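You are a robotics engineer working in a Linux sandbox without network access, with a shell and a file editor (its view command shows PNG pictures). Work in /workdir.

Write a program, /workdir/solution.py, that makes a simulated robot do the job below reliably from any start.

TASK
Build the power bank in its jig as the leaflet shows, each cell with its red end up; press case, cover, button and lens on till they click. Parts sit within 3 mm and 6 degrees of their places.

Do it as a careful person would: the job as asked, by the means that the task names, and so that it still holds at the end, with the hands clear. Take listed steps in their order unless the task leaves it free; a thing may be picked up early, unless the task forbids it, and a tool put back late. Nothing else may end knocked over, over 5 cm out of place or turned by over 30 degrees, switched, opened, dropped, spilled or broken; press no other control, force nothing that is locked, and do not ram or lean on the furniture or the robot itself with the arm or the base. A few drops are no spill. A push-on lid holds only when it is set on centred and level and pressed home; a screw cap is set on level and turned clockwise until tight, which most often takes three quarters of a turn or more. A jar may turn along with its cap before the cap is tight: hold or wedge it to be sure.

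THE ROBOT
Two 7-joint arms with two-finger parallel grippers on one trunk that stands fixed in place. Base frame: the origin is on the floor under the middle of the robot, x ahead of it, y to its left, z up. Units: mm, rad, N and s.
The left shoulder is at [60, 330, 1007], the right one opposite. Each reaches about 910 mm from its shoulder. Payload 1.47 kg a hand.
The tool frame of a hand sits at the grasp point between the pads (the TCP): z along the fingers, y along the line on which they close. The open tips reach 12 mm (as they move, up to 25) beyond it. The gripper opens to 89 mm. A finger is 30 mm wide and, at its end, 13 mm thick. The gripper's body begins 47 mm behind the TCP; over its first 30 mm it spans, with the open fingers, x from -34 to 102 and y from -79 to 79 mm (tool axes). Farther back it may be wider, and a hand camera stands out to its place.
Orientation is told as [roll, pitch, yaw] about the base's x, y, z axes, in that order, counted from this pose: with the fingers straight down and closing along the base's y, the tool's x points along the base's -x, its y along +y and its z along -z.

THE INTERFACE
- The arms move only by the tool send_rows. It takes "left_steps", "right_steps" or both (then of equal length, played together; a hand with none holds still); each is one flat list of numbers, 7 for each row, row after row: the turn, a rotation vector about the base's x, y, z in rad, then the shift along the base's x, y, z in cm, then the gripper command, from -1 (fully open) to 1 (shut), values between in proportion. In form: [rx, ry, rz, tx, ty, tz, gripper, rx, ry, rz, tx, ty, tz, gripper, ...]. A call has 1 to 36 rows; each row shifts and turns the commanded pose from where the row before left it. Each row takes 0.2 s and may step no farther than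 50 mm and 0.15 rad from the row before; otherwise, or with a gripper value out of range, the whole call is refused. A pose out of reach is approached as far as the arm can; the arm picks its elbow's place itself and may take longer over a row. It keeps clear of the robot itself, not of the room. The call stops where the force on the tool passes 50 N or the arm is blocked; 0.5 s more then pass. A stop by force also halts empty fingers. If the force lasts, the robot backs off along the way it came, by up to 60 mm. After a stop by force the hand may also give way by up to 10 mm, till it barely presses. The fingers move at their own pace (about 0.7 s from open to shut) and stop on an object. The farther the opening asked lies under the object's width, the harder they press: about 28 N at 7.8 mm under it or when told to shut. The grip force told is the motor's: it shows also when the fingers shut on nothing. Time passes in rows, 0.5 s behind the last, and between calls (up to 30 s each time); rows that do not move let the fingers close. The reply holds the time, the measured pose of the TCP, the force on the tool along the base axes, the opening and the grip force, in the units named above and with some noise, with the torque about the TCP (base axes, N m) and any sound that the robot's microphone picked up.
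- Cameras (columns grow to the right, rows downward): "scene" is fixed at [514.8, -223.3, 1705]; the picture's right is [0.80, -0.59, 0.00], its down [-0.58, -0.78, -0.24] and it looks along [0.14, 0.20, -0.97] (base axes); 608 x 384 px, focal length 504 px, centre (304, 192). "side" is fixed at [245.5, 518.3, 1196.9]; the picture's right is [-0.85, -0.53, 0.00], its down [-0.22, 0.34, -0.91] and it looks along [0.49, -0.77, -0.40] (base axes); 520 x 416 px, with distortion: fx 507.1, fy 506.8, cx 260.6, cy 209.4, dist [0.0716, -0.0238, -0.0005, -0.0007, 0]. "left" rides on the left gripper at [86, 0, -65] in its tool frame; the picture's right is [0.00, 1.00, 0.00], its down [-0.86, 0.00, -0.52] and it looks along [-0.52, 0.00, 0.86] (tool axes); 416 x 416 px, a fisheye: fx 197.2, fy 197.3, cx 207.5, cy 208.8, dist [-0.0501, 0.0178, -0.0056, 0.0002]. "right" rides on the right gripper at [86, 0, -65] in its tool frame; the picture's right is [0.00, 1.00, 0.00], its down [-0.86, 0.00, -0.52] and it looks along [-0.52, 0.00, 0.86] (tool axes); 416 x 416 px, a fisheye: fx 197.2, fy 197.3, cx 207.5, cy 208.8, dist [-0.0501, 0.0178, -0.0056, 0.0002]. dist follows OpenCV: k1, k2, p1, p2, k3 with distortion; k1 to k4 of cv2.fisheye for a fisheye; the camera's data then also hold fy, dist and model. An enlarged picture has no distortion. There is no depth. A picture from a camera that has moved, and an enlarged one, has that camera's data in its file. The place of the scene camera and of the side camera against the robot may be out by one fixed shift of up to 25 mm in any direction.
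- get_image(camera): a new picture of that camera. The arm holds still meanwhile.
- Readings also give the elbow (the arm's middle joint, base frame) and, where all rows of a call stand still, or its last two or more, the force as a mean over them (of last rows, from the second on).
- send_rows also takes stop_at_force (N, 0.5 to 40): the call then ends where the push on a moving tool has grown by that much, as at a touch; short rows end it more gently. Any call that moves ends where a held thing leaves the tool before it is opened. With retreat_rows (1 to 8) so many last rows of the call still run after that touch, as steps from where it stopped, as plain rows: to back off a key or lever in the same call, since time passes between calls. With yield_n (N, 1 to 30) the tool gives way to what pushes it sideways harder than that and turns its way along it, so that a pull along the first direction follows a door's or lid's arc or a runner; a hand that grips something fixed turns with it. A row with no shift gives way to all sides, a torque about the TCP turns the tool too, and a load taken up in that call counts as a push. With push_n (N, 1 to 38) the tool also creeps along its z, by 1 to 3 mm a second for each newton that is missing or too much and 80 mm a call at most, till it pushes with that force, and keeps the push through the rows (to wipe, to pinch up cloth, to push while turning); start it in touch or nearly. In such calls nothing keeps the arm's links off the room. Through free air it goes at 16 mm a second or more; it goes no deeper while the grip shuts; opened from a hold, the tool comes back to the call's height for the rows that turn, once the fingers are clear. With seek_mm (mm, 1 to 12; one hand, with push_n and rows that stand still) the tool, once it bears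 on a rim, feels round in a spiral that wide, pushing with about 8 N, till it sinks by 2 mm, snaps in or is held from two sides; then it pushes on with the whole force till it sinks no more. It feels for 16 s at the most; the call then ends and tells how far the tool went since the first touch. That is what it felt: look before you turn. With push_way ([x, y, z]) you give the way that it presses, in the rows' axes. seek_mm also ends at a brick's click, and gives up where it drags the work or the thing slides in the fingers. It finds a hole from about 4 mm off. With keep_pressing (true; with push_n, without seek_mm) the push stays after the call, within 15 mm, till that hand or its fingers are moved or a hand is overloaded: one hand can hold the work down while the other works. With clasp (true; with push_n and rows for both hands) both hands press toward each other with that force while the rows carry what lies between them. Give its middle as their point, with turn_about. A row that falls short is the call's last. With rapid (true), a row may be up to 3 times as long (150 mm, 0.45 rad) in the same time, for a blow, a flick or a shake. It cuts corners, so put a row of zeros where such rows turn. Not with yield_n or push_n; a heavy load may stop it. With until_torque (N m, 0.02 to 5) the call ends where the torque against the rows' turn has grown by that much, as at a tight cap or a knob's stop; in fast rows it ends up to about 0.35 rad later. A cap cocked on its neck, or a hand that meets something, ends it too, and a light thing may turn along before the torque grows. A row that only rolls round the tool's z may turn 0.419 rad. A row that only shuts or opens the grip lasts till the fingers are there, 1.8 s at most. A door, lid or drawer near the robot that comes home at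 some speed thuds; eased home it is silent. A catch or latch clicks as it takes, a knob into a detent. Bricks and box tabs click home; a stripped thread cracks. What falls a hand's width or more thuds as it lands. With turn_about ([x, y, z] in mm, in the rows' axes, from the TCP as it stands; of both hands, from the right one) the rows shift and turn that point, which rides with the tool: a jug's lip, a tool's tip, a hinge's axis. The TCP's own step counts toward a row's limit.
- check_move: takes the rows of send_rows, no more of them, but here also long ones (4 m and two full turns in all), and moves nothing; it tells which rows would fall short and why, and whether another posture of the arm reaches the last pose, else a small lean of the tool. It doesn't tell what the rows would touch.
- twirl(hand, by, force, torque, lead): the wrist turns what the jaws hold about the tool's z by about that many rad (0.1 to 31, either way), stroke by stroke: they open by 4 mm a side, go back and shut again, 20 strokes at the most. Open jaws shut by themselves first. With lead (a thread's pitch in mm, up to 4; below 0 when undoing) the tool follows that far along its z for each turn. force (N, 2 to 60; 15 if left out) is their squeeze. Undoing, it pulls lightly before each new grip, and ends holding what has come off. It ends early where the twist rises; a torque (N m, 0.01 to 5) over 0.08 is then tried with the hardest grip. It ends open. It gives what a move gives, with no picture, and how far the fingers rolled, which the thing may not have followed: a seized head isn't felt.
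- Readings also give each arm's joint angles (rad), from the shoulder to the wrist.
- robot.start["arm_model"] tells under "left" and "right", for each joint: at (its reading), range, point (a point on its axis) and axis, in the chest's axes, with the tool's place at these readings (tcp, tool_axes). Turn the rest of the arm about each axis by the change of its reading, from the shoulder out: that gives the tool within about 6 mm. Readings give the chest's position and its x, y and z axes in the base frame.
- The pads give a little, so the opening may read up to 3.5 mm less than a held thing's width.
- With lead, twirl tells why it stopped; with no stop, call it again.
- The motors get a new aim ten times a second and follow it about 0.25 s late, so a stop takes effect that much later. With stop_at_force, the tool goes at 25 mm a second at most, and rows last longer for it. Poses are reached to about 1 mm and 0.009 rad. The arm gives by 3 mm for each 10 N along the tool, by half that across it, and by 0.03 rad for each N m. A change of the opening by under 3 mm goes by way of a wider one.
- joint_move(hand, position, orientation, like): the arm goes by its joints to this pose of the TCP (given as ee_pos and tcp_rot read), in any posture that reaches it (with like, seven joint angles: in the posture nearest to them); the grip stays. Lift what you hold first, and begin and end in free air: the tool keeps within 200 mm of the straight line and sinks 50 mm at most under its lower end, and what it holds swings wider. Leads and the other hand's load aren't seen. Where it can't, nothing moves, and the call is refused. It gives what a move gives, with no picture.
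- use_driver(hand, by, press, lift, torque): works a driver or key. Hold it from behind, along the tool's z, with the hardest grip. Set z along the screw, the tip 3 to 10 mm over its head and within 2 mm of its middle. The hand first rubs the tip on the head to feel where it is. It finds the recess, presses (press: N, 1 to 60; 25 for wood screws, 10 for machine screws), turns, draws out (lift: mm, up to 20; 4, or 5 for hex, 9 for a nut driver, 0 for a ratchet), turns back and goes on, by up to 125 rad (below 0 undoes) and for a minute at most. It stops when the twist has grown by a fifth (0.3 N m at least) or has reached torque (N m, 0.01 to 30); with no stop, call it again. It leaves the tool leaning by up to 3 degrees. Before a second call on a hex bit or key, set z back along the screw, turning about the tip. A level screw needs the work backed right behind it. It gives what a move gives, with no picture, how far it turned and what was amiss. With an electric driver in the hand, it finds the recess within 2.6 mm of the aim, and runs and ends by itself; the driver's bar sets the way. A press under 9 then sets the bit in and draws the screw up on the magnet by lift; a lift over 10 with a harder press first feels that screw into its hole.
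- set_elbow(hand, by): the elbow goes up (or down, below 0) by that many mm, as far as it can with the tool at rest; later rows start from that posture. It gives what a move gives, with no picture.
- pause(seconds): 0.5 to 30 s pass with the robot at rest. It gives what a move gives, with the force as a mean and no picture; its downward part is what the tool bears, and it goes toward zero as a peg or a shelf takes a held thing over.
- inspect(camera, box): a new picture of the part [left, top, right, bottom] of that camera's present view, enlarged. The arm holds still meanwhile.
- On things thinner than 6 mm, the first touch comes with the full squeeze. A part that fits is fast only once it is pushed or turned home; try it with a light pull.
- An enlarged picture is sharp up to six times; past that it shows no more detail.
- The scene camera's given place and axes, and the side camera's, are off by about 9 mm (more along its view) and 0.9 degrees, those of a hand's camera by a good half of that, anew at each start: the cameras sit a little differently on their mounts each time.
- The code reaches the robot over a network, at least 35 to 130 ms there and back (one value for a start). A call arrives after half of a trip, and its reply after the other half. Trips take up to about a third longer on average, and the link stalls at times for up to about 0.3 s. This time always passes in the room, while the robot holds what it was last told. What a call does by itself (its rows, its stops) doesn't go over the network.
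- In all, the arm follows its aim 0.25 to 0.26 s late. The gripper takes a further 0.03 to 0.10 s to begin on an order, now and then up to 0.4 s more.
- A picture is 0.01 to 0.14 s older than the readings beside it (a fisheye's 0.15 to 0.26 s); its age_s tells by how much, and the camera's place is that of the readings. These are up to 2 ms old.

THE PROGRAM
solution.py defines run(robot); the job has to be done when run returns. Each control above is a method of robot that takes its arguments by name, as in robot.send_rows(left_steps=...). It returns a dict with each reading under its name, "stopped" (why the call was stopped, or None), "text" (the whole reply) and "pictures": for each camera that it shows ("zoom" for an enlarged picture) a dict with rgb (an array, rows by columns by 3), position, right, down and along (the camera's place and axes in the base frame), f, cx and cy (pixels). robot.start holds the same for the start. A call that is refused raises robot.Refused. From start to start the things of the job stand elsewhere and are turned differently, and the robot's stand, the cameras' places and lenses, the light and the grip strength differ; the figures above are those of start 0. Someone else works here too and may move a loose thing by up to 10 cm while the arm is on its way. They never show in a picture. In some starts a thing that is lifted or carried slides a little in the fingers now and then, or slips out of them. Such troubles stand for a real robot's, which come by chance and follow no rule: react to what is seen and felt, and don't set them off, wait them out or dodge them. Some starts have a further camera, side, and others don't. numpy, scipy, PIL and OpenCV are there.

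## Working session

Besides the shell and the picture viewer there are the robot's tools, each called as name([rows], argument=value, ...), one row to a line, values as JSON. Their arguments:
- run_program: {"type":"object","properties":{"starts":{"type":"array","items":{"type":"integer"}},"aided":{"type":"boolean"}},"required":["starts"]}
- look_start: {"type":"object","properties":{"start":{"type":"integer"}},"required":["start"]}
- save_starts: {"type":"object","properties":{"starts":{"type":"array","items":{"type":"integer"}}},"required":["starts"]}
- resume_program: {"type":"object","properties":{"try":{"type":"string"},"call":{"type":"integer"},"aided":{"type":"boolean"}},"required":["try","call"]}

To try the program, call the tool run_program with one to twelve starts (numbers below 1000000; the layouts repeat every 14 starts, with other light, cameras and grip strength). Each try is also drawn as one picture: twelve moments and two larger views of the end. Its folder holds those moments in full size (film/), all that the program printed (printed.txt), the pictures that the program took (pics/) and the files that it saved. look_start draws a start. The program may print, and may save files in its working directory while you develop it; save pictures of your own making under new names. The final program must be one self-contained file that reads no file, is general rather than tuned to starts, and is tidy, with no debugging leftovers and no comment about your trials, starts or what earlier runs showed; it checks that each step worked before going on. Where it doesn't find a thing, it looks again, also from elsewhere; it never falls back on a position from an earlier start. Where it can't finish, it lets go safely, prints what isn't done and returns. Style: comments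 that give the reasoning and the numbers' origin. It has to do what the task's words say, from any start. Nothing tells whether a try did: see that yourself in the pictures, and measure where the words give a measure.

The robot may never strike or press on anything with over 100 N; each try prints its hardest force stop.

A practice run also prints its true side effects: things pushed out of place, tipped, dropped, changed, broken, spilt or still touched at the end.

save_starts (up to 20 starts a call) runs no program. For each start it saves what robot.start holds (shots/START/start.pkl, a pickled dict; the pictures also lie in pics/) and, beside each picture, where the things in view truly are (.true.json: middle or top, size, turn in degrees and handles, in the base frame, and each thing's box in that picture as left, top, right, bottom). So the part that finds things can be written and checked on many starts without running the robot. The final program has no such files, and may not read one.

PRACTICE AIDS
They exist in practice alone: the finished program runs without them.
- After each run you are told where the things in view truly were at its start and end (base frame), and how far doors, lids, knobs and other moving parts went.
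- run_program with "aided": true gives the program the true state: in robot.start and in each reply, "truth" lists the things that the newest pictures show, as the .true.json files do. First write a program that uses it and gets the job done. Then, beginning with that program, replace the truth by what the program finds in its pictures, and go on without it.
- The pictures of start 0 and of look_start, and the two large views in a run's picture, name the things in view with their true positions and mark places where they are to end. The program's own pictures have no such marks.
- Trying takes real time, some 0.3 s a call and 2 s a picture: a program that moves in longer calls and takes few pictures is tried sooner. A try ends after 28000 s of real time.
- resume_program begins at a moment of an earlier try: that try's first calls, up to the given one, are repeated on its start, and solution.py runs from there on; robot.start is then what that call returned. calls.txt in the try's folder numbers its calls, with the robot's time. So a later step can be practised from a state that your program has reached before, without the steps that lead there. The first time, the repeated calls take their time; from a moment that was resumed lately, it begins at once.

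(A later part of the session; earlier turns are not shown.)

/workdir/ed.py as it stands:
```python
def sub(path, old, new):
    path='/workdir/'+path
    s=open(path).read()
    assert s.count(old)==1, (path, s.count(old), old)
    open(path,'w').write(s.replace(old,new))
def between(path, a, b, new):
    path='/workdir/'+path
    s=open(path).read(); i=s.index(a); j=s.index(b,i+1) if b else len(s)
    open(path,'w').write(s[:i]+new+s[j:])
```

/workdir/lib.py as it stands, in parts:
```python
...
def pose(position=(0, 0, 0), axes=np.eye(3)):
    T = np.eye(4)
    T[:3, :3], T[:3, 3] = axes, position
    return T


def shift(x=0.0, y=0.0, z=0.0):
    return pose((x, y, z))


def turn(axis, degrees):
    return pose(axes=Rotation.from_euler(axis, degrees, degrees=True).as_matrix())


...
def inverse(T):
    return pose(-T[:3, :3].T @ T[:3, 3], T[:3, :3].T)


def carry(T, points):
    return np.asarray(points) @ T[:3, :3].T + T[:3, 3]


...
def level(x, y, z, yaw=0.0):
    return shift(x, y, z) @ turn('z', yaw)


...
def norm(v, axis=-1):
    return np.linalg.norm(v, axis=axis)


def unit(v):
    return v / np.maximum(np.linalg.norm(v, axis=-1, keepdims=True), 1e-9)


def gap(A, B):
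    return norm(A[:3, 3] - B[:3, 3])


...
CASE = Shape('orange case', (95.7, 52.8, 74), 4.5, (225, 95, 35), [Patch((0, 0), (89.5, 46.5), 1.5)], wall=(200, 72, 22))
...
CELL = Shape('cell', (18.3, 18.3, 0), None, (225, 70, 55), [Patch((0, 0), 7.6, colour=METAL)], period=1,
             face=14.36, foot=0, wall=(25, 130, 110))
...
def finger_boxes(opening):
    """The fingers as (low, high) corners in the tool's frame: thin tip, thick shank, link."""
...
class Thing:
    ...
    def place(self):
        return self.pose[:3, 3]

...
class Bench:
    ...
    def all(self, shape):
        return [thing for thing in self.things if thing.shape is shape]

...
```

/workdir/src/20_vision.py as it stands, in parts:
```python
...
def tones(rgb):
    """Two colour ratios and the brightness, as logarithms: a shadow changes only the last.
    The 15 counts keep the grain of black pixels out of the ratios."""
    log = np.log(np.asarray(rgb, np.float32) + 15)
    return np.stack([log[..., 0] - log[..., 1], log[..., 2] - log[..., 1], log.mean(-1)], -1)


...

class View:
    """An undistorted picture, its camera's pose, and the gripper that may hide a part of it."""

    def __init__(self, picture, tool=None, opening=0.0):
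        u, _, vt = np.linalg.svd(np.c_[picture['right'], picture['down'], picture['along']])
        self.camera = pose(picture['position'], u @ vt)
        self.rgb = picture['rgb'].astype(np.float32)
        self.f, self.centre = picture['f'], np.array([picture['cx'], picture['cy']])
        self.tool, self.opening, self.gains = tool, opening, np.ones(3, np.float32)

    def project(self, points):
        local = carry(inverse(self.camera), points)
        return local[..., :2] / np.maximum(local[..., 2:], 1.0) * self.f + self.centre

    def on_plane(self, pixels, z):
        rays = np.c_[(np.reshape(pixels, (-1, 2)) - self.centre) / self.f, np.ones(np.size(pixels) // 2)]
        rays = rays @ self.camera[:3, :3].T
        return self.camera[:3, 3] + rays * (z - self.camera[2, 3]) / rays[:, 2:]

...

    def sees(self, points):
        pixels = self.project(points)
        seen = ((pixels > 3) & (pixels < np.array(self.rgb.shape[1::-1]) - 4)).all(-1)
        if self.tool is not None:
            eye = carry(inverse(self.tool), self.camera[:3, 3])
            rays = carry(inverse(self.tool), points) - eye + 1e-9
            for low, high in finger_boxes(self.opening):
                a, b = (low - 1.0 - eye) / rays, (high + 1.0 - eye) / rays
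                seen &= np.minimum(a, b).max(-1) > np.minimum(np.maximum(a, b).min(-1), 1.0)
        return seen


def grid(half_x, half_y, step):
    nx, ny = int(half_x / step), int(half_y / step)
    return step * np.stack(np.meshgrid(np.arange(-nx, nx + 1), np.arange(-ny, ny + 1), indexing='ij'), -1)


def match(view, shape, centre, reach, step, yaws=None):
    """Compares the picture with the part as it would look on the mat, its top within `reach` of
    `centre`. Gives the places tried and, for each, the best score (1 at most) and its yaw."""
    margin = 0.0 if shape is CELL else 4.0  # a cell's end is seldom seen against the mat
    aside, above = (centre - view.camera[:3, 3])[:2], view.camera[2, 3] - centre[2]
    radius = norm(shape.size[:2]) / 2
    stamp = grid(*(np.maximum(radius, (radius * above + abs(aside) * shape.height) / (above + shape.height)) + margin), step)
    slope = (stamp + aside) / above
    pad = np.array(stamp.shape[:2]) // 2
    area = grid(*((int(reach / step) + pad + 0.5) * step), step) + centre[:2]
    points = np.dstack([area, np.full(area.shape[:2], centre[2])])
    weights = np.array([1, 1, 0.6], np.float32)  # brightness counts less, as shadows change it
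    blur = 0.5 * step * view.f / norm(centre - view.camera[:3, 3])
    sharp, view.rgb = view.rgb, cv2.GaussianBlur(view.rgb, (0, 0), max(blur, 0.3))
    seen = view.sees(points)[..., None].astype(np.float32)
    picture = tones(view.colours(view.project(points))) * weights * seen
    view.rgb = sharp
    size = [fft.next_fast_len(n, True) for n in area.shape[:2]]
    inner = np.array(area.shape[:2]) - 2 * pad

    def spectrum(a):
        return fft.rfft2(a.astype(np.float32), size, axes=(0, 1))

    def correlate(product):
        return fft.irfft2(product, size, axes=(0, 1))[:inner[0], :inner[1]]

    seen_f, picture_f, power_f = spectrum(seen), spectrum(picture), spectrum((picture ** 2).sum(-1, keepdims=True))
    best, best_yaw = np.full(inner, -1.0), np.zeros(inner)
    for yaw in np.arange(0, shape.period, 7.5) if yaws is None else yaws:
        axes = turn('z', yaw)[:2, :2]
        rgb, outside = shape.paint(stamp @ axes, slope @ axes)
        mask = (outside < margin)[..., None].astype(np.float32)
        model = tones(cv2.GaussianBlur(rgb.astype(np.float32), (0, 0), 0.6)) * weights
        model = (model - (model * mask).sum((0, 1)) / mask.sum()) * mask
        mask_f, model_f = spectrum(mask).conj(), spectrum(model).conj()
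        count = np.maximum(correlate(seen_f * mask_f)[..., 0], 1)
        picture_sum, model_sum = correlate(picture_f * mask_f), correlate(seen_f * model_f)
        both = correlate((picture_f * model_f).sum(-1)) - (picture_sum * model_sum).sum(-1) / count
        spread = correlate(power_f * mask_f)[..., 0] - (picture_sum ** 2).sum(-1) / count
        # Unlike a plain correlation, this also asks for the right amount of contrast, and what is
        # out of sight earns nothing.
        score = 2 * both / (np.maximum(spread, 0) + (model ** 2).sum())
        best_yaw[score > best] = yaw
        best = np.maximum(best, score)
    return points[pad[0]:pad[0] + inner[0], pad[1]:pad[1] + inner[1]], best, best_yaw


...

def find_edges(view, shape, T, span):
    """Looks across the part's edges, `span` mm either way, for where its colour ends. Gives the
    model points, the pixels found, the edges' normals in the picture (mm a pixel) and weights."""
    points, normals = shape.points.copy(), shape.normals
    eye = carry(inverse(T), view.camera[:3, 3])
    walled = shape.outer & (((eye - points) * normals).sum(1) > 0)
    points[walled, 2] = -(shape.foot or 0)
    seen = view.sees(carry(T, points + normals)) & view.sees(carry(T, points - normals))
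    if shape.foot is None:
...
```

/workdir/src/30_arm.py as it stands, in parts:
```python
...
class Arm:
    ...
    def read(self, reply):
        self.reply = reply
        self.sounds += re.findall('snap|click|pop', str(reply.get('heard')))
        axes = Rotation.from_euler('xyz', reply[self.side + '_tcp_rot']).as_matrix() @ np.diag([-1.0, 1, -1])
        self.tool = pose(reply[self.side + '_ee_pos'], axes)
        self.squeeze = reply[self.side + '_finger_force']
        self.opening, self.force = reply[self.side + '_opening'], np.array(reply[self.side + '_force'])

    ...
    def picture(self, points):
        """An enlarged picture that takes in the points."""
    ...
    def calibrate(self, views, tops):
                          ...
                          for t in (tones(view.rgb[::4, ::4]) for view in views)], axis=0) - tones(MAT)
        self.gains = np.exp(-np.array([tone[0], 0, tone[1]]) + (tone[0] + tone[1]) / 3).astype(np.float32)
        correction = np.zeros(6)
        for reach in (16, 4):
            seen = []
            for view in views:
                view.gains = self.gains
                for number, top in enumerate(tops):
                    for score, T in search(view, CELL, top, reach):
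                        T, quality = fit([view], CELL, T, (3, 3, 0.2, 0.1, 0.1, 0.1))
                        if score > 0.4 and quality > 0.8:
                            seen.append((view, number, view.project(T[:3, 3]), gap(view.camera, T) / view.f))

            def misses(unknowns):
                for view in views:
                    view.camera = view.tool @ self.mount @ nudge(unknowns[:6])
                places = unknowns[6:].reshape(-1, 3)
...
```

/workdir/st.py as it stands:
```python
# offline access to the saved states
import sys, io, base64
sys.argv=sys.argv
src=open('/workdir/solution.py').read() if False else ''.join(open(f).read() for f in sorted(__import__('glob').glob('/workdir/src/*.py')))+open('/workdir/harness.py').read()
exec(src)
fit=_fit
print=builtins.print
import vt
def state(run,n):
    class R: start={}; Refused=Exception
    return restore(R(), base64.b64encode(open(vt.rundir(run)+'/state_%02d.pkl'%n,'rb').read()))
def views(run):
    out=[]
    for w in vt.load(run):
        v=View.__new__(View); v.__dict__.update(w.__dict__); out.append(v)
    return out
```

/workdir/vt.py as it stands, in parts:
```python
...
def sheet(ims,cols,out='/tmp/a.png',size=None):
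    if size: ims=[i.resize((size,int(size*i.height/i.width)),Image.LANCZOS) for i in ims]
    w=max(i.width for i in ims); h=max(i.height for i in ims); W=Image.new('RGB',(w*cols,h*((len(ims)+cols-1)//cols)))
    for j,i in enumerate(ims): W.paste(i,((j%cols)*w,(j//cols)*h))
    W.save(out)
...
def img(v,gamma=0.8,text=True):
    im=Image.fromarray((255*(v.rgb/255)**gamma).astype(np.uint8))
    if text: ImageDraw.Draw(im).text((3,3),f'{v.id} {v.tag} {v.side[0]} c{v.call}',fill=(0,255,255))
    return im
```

```bash
cd /workdir && cp -r src src_027 && cat > e1.py <<'E'
from ed import *
V='src/20_vision.py'
between(V,'class View:','    def project(', '''def in_sight(eye, points, blocks):
    """Which of the points no block hides from the eye. A block is (pose, low corner, high corner)."""
    seen = np.ones(np.shape(points)[:-1], bool)
    for T, low, high in blocks:
        start = carry(inverse(T), eye)
        rays = (points - eye) @ T[:3, :3] + 1e-9
        a, b = (low - 1.0 - start) / rays, (high + 1.0 - start) / rays
        seen &= np.maximum(np.minimum(a, b).max(-1), 0.0) > np.minimum(np.maximum(a, b).min(-1), 1.0)
    return seen


class View:
    """An undistorted picture, its camera's pose, and the blocks that hide a part of it."""

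    def __init__(self, picture, tool=None, opening=0.0):
        u, _, vt = np.linalg.svd(np.c_[picture['right'], picture['down'], picture['along']])
        self.camera = pose(picture['position'], u @ vt)
        self.rgb = picture['rgb'].astype(np.float32)
        self.f, self.centre = picture['f'], np.array([picture['cx'], picture['cy']])
        self.tool, self.gains = tool, np.ones(3, np.float32)
        self.blocks = [] if tool is None else [(tool, *box) for box in finger_boxes(opening)]

''')
between(V,'    def sees(self','def grid(','''    def sees(self, points):
        pixels = self.project(points)
        inside = ((pixels > 3) & (pixels < np.array(self.rgb.shape[1::-1]) - 4)).all(-1)
        return inside & in_sight(self.camera[:3, 3], points, self.blocks)


''')
between(V,'def match(','    radius = norm(','''def match(view, shape, plane, reach, yaws):
    """Compares the picture with the part as it would look on the mat, its top in that plane and within
    `reach` of the plane's origin. Gives the places tried, and their scores (1 at most) for each yaw."""
    step = 1.0 if shape.round else 3.0 if shape is CASE else 2.0
    margin = 0.0 if shape is CELL else 4.0  # a cell's end is seldom seen against the mat
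    eye = carry(inverse(plane), view.camera[:3, 3])
    aside, above = -eye[:2], max(eye[2], 20.0)
''')
sub(V,'''    area = grid(*((int(reach / step) + pad + 0.5) * step), step) + centre[:2]
    points = np.dstack([area, np.full(area.shape[:2], centre[2])])
''','''    area = grid(*((int(reach / step) + pad + 1.5) * step), step)
    points = carry(plane, np.dstack([area, np.zeros(area.shape[:2])]))
''')
sub(V,'view.f / norm(centre - view.camera[:3, 3])','view.f / norm(eye)')
sub(V,'''    best, best_yaw = np.full(inner, -1.0), np.zeros(inner)
    for yaw in np.arange(0, shape.period, 7.5) if yaws is None else yaws:
''','''    scores = []
    for yaw in yaws:
''')
between(V,'        score = 2 * both /','def find_edges(','''        scores.append(2 * both / (np.maximum(spread, 0) + (model ** 2).sum()))
    return area[pad[0]:pad[0] + inner[0], pad[1]:pad[1] + inner[1]], np.array(scores)


def search(views, shape, plane, reach, yaws=None, count=1):
    """The best `count` (score, pose) for the part in all the pictures. A tall part's looks change with its
    place in a picture, so a wide area is taken in tiles, over which its foot shifts by 10 mm at most."""
    yaws = np.arange(0, shape.period, 7.5) if yaws is None else yaws
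    tiles = int(np.ceil(reach * (shape.height + 1) / (views[0].camera[2, 3] - plane[2, 3] + shape.height) / 10))
    found = []
    for offset in itertools.product(reach * ((2 * np.arange(tiles) + 1) / tiles - 1), repeat=2):
        tile = plane @ shift(*offset)
        places, scores = zip(*(match(view, shape, tile, reach / tiles, yaws) for view in views))
        scores = np.mean(scores, axis=0)
        best = scores.max(0)
        found += [(best[i, j], tile @ level(*places[0][i, j], 0, yaws[scores[:, i, j].argmax()]))
                  for i, j in np.argwhere((best == ndimage.maximum_filter(best, 5)) & (best > 0.1))]
    kept = []
    for score, T in sorted(found, key=lambda item: -item[0]):
        if len(kept) < count and all(gap(T, other) > 12 for _, other in kept):
            kept.append((score, T))
    return kept


def climb(views, shape, score, T):
    """Tilts, raises and lowers a match for as long as that betters its score."""
    for size in (1.0, 1.0, 0.5):
        planes = [T @ shift(z=5 * z) @ turn('x', 16 * x) @ turn('y', 11 * y)
                  for x, y, z in size * np.array(list(itertools.product((0, -1, 1), repeat=3)))]
        score, T = max([(score, T)] + [found for plane in planes for found in search(views, shape, plane, 6, (-4, 0, 4))],
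                       key=lambda item: item[0])
    return score, T


''')
open('/workdir/'+V,'a').write('''

def teal_map(view, floor):
    """1 where the picture has the cells' teal, -1 where it hasn't, and 0 where known things are in the way.
    Glare pales the teal but hardly changes its ratio of blue to green."""
    tone = tones(cv2.GaussianBlur(view.rgb, (0, 0), 0.7) * view.gains)
    teal = np.clip((-0.2 - tone[..., 0]) / 0.35, 0, 1) * (abs(tone[..., 1] - tones(CELL.wall)[1]) < 0.17)
    pixels = np.indices(teal.shape)[::-1].reshape(2, -1).T
    return ((2 * teal - 1) * view.sees(view.on_plane(pixels, floor)).reshape(teal.shape)).astype(np.float32)


def find_cell(views, spot):
    """Finds a cell at any slant near a spot on the mat: a teal rod with a white band 8 mm from its red end.
    Many rods are tried, and the best are varied by less and less. Gives (score, middle, way to the red end)."""
    random, maps = np.random.default_rng(0), [teal_map(view, spot[2]) for view in views]

    def look(view, teal, points):
        return ndimage.map_coordinates(teal, np.moveaxis(view.project(points), -1, 0)[::-1], order=1)

    rings = np.r_[-35, np.arange(-30, 21, 5), 24.5, 30, 35][:, None, None]
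    angles = np.radians([-90, -65, -30, 0, 30, 65, 90])[:, None]
    radii = np.where(abs(angles) > 1.5, 10.6, 9.15)  # the outermost samples lie beside the rod
    wanted = np.where((abs(rings) > 32) | (rings == 24.5), -1.5, 1.0) * np.ones_like(radii)
    wanted = np.where(radii > 10, -2.0, wanted)[..., 0]

    def scores(rods):
        middles, ways, total = rods[:, None, None, :3], unit(rods[:, None, None, 3:]), 0
        for view, teal in zip(views, maps):
            side = unit(np.cross(ways, middles - view.camera[:3, 3]))
            points = middles + rings * ways + radii * (np.sin(angles) * side + np.cos(angles) * np.cross(ways, side))
            seen = look(view, teal, points)
            # Any empty place has no teal where there should be none, so that alone earns nothing.
            total += (np.where(wanted > 0, seen, np.maximum(seen, 0)) * wanted).sum((1, 2))
        return total / len(views) / wanted[wanted > 0].sum()

    points = spot + random.uniform((-60, -60, 2), (60, 60, 120), (150000, 3))
    seen = np.array([look(view, teal, points) for view, teal in zip(views, maps)])
    points = points[(seen.min(0) > -0.2) & (seen.sum(0) > 1)]
    if len(points) < 20:
        return 0.0, spot, np.array([0, 0, 1.0])
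    a, b = points[random.integers(len(points), size=(2, 3000))]
    rods = np.c_[(a + b) / 2, 30 * unit(a - b + random.normal(0, 1, a.shape))]
    for spread in np.geomspace(5, 0.3, 14):
        best = rods[np.argsort(-scores(rods))[:40]]
        rods = np.repeat(best, 15, axis=0) + random.normal(0, spread, (600, 6))
        rods = np.vstack([best, best * (1, 1, 1, -1, -1, -1), rods])
    return scores(best[:1])[0], best[0, :3], unit(best[0, 3:])
''')
A='src/30_arm.py'
sub(A,'search(view, CELL, top, reach)','search([view], CELL, shift(*top), reach)')
E
python3 e1.py && python3 - <<'E'
import re
s=open('/workdir/st.py').read()
s=s.replace("v=View.__new__(View); v.__dict__.update(w.__dict__); out.append(v)","v=View.__new__(View); v.__dict__.update(w.__dict__); out.append(v)\n        if 'blocks' not in v.__dict__: v.blocks=[(v.tool,*box) for box in finger_boxes(v.opening)]")
open('/workdir/st.py','w').write(s)
E
cat > t24.py <<'E'
from st import *
b=state('27.14',6); V=views('27.14')
th=min(b.all(CELL), key=lambda t: norm(t.place-b.right.shoulder))
blocks=[(t.pose,np.r_[-t.shape.size[:2]/2,-100],np.r_[t.shape.size[:2]/2,-3]) for t in b.things+b.built if t is not th and t.place[2]>b.mat+30]
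for v in V[48:]: v.blocks+=blocks
print([(v.id,v.camera[:3,3].round()) for v in V[48:]])
for ids in ([49,50,51],[49,52,55],[51,52,56],[49,55],[50,54,58]):
    t=time.time(); s,m,w=find_cell([V[i] for i in ids],np.r_[680,-160,b.mat]); print(ids,'%.2f'%s,m,w,'yaw %.0f'%np.degrees(np.arctan2(w[1],w[0])),'%.1fs'%(time.time()-t))
from PIL import Image
vt.sheet([Image.fromarray((127+127*teal_map(V[i],b.mat)).astype(np.uint8)).convert('RGB') for i in (49,51,52)]+[vt.img(V[i]) for i in (49,51,52)],3)
E
python3 t24.py
```

```text
[(48, array([ 616., -112.,  982.])), (49, array([ 628., -121., 1024.])), (50, array([ 693., -108., 1135.])), (51, array([ 620., -228., 1024.])), (52, array([ 770., -226., 1023.])), (53, array([ 790.,    3., 1004.])), (54, array([ 636.,   -0., 1006.])), (55, array([ 588., -141., 1009.])), (56, array([ 716., -142., 1006.])), (57, array([738., 122., 979.])), (58, array([655.,  90., 991.]))]
[49, 50, 51] 0.85 [ 692.34 -172.53  759.1 ] [ 0.87 -0.42 -0.27] yaw -26 4.3s
[49, 52, 55] 0.90 [ 692.25 -172.72  757.1 ] [ 0.87 -0.44 -0.23] yaw -27 3.4s
[51, 52, 56] 0.90 [ 692.52 -172.69  758.23] [ 0.86 -0.43 -0.28] yaw -27 3.9s
[49, 55] 0.88 [ 693.26 -173.15  754.72] [ 0.88 -0.42 -0.22] yaw -25 3.1s
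[50, 54, 58] 0.43 [ 692.51 -172.16  759.84] [ 0.88 -0.4  -0.25] yaw -24 4.6s
```

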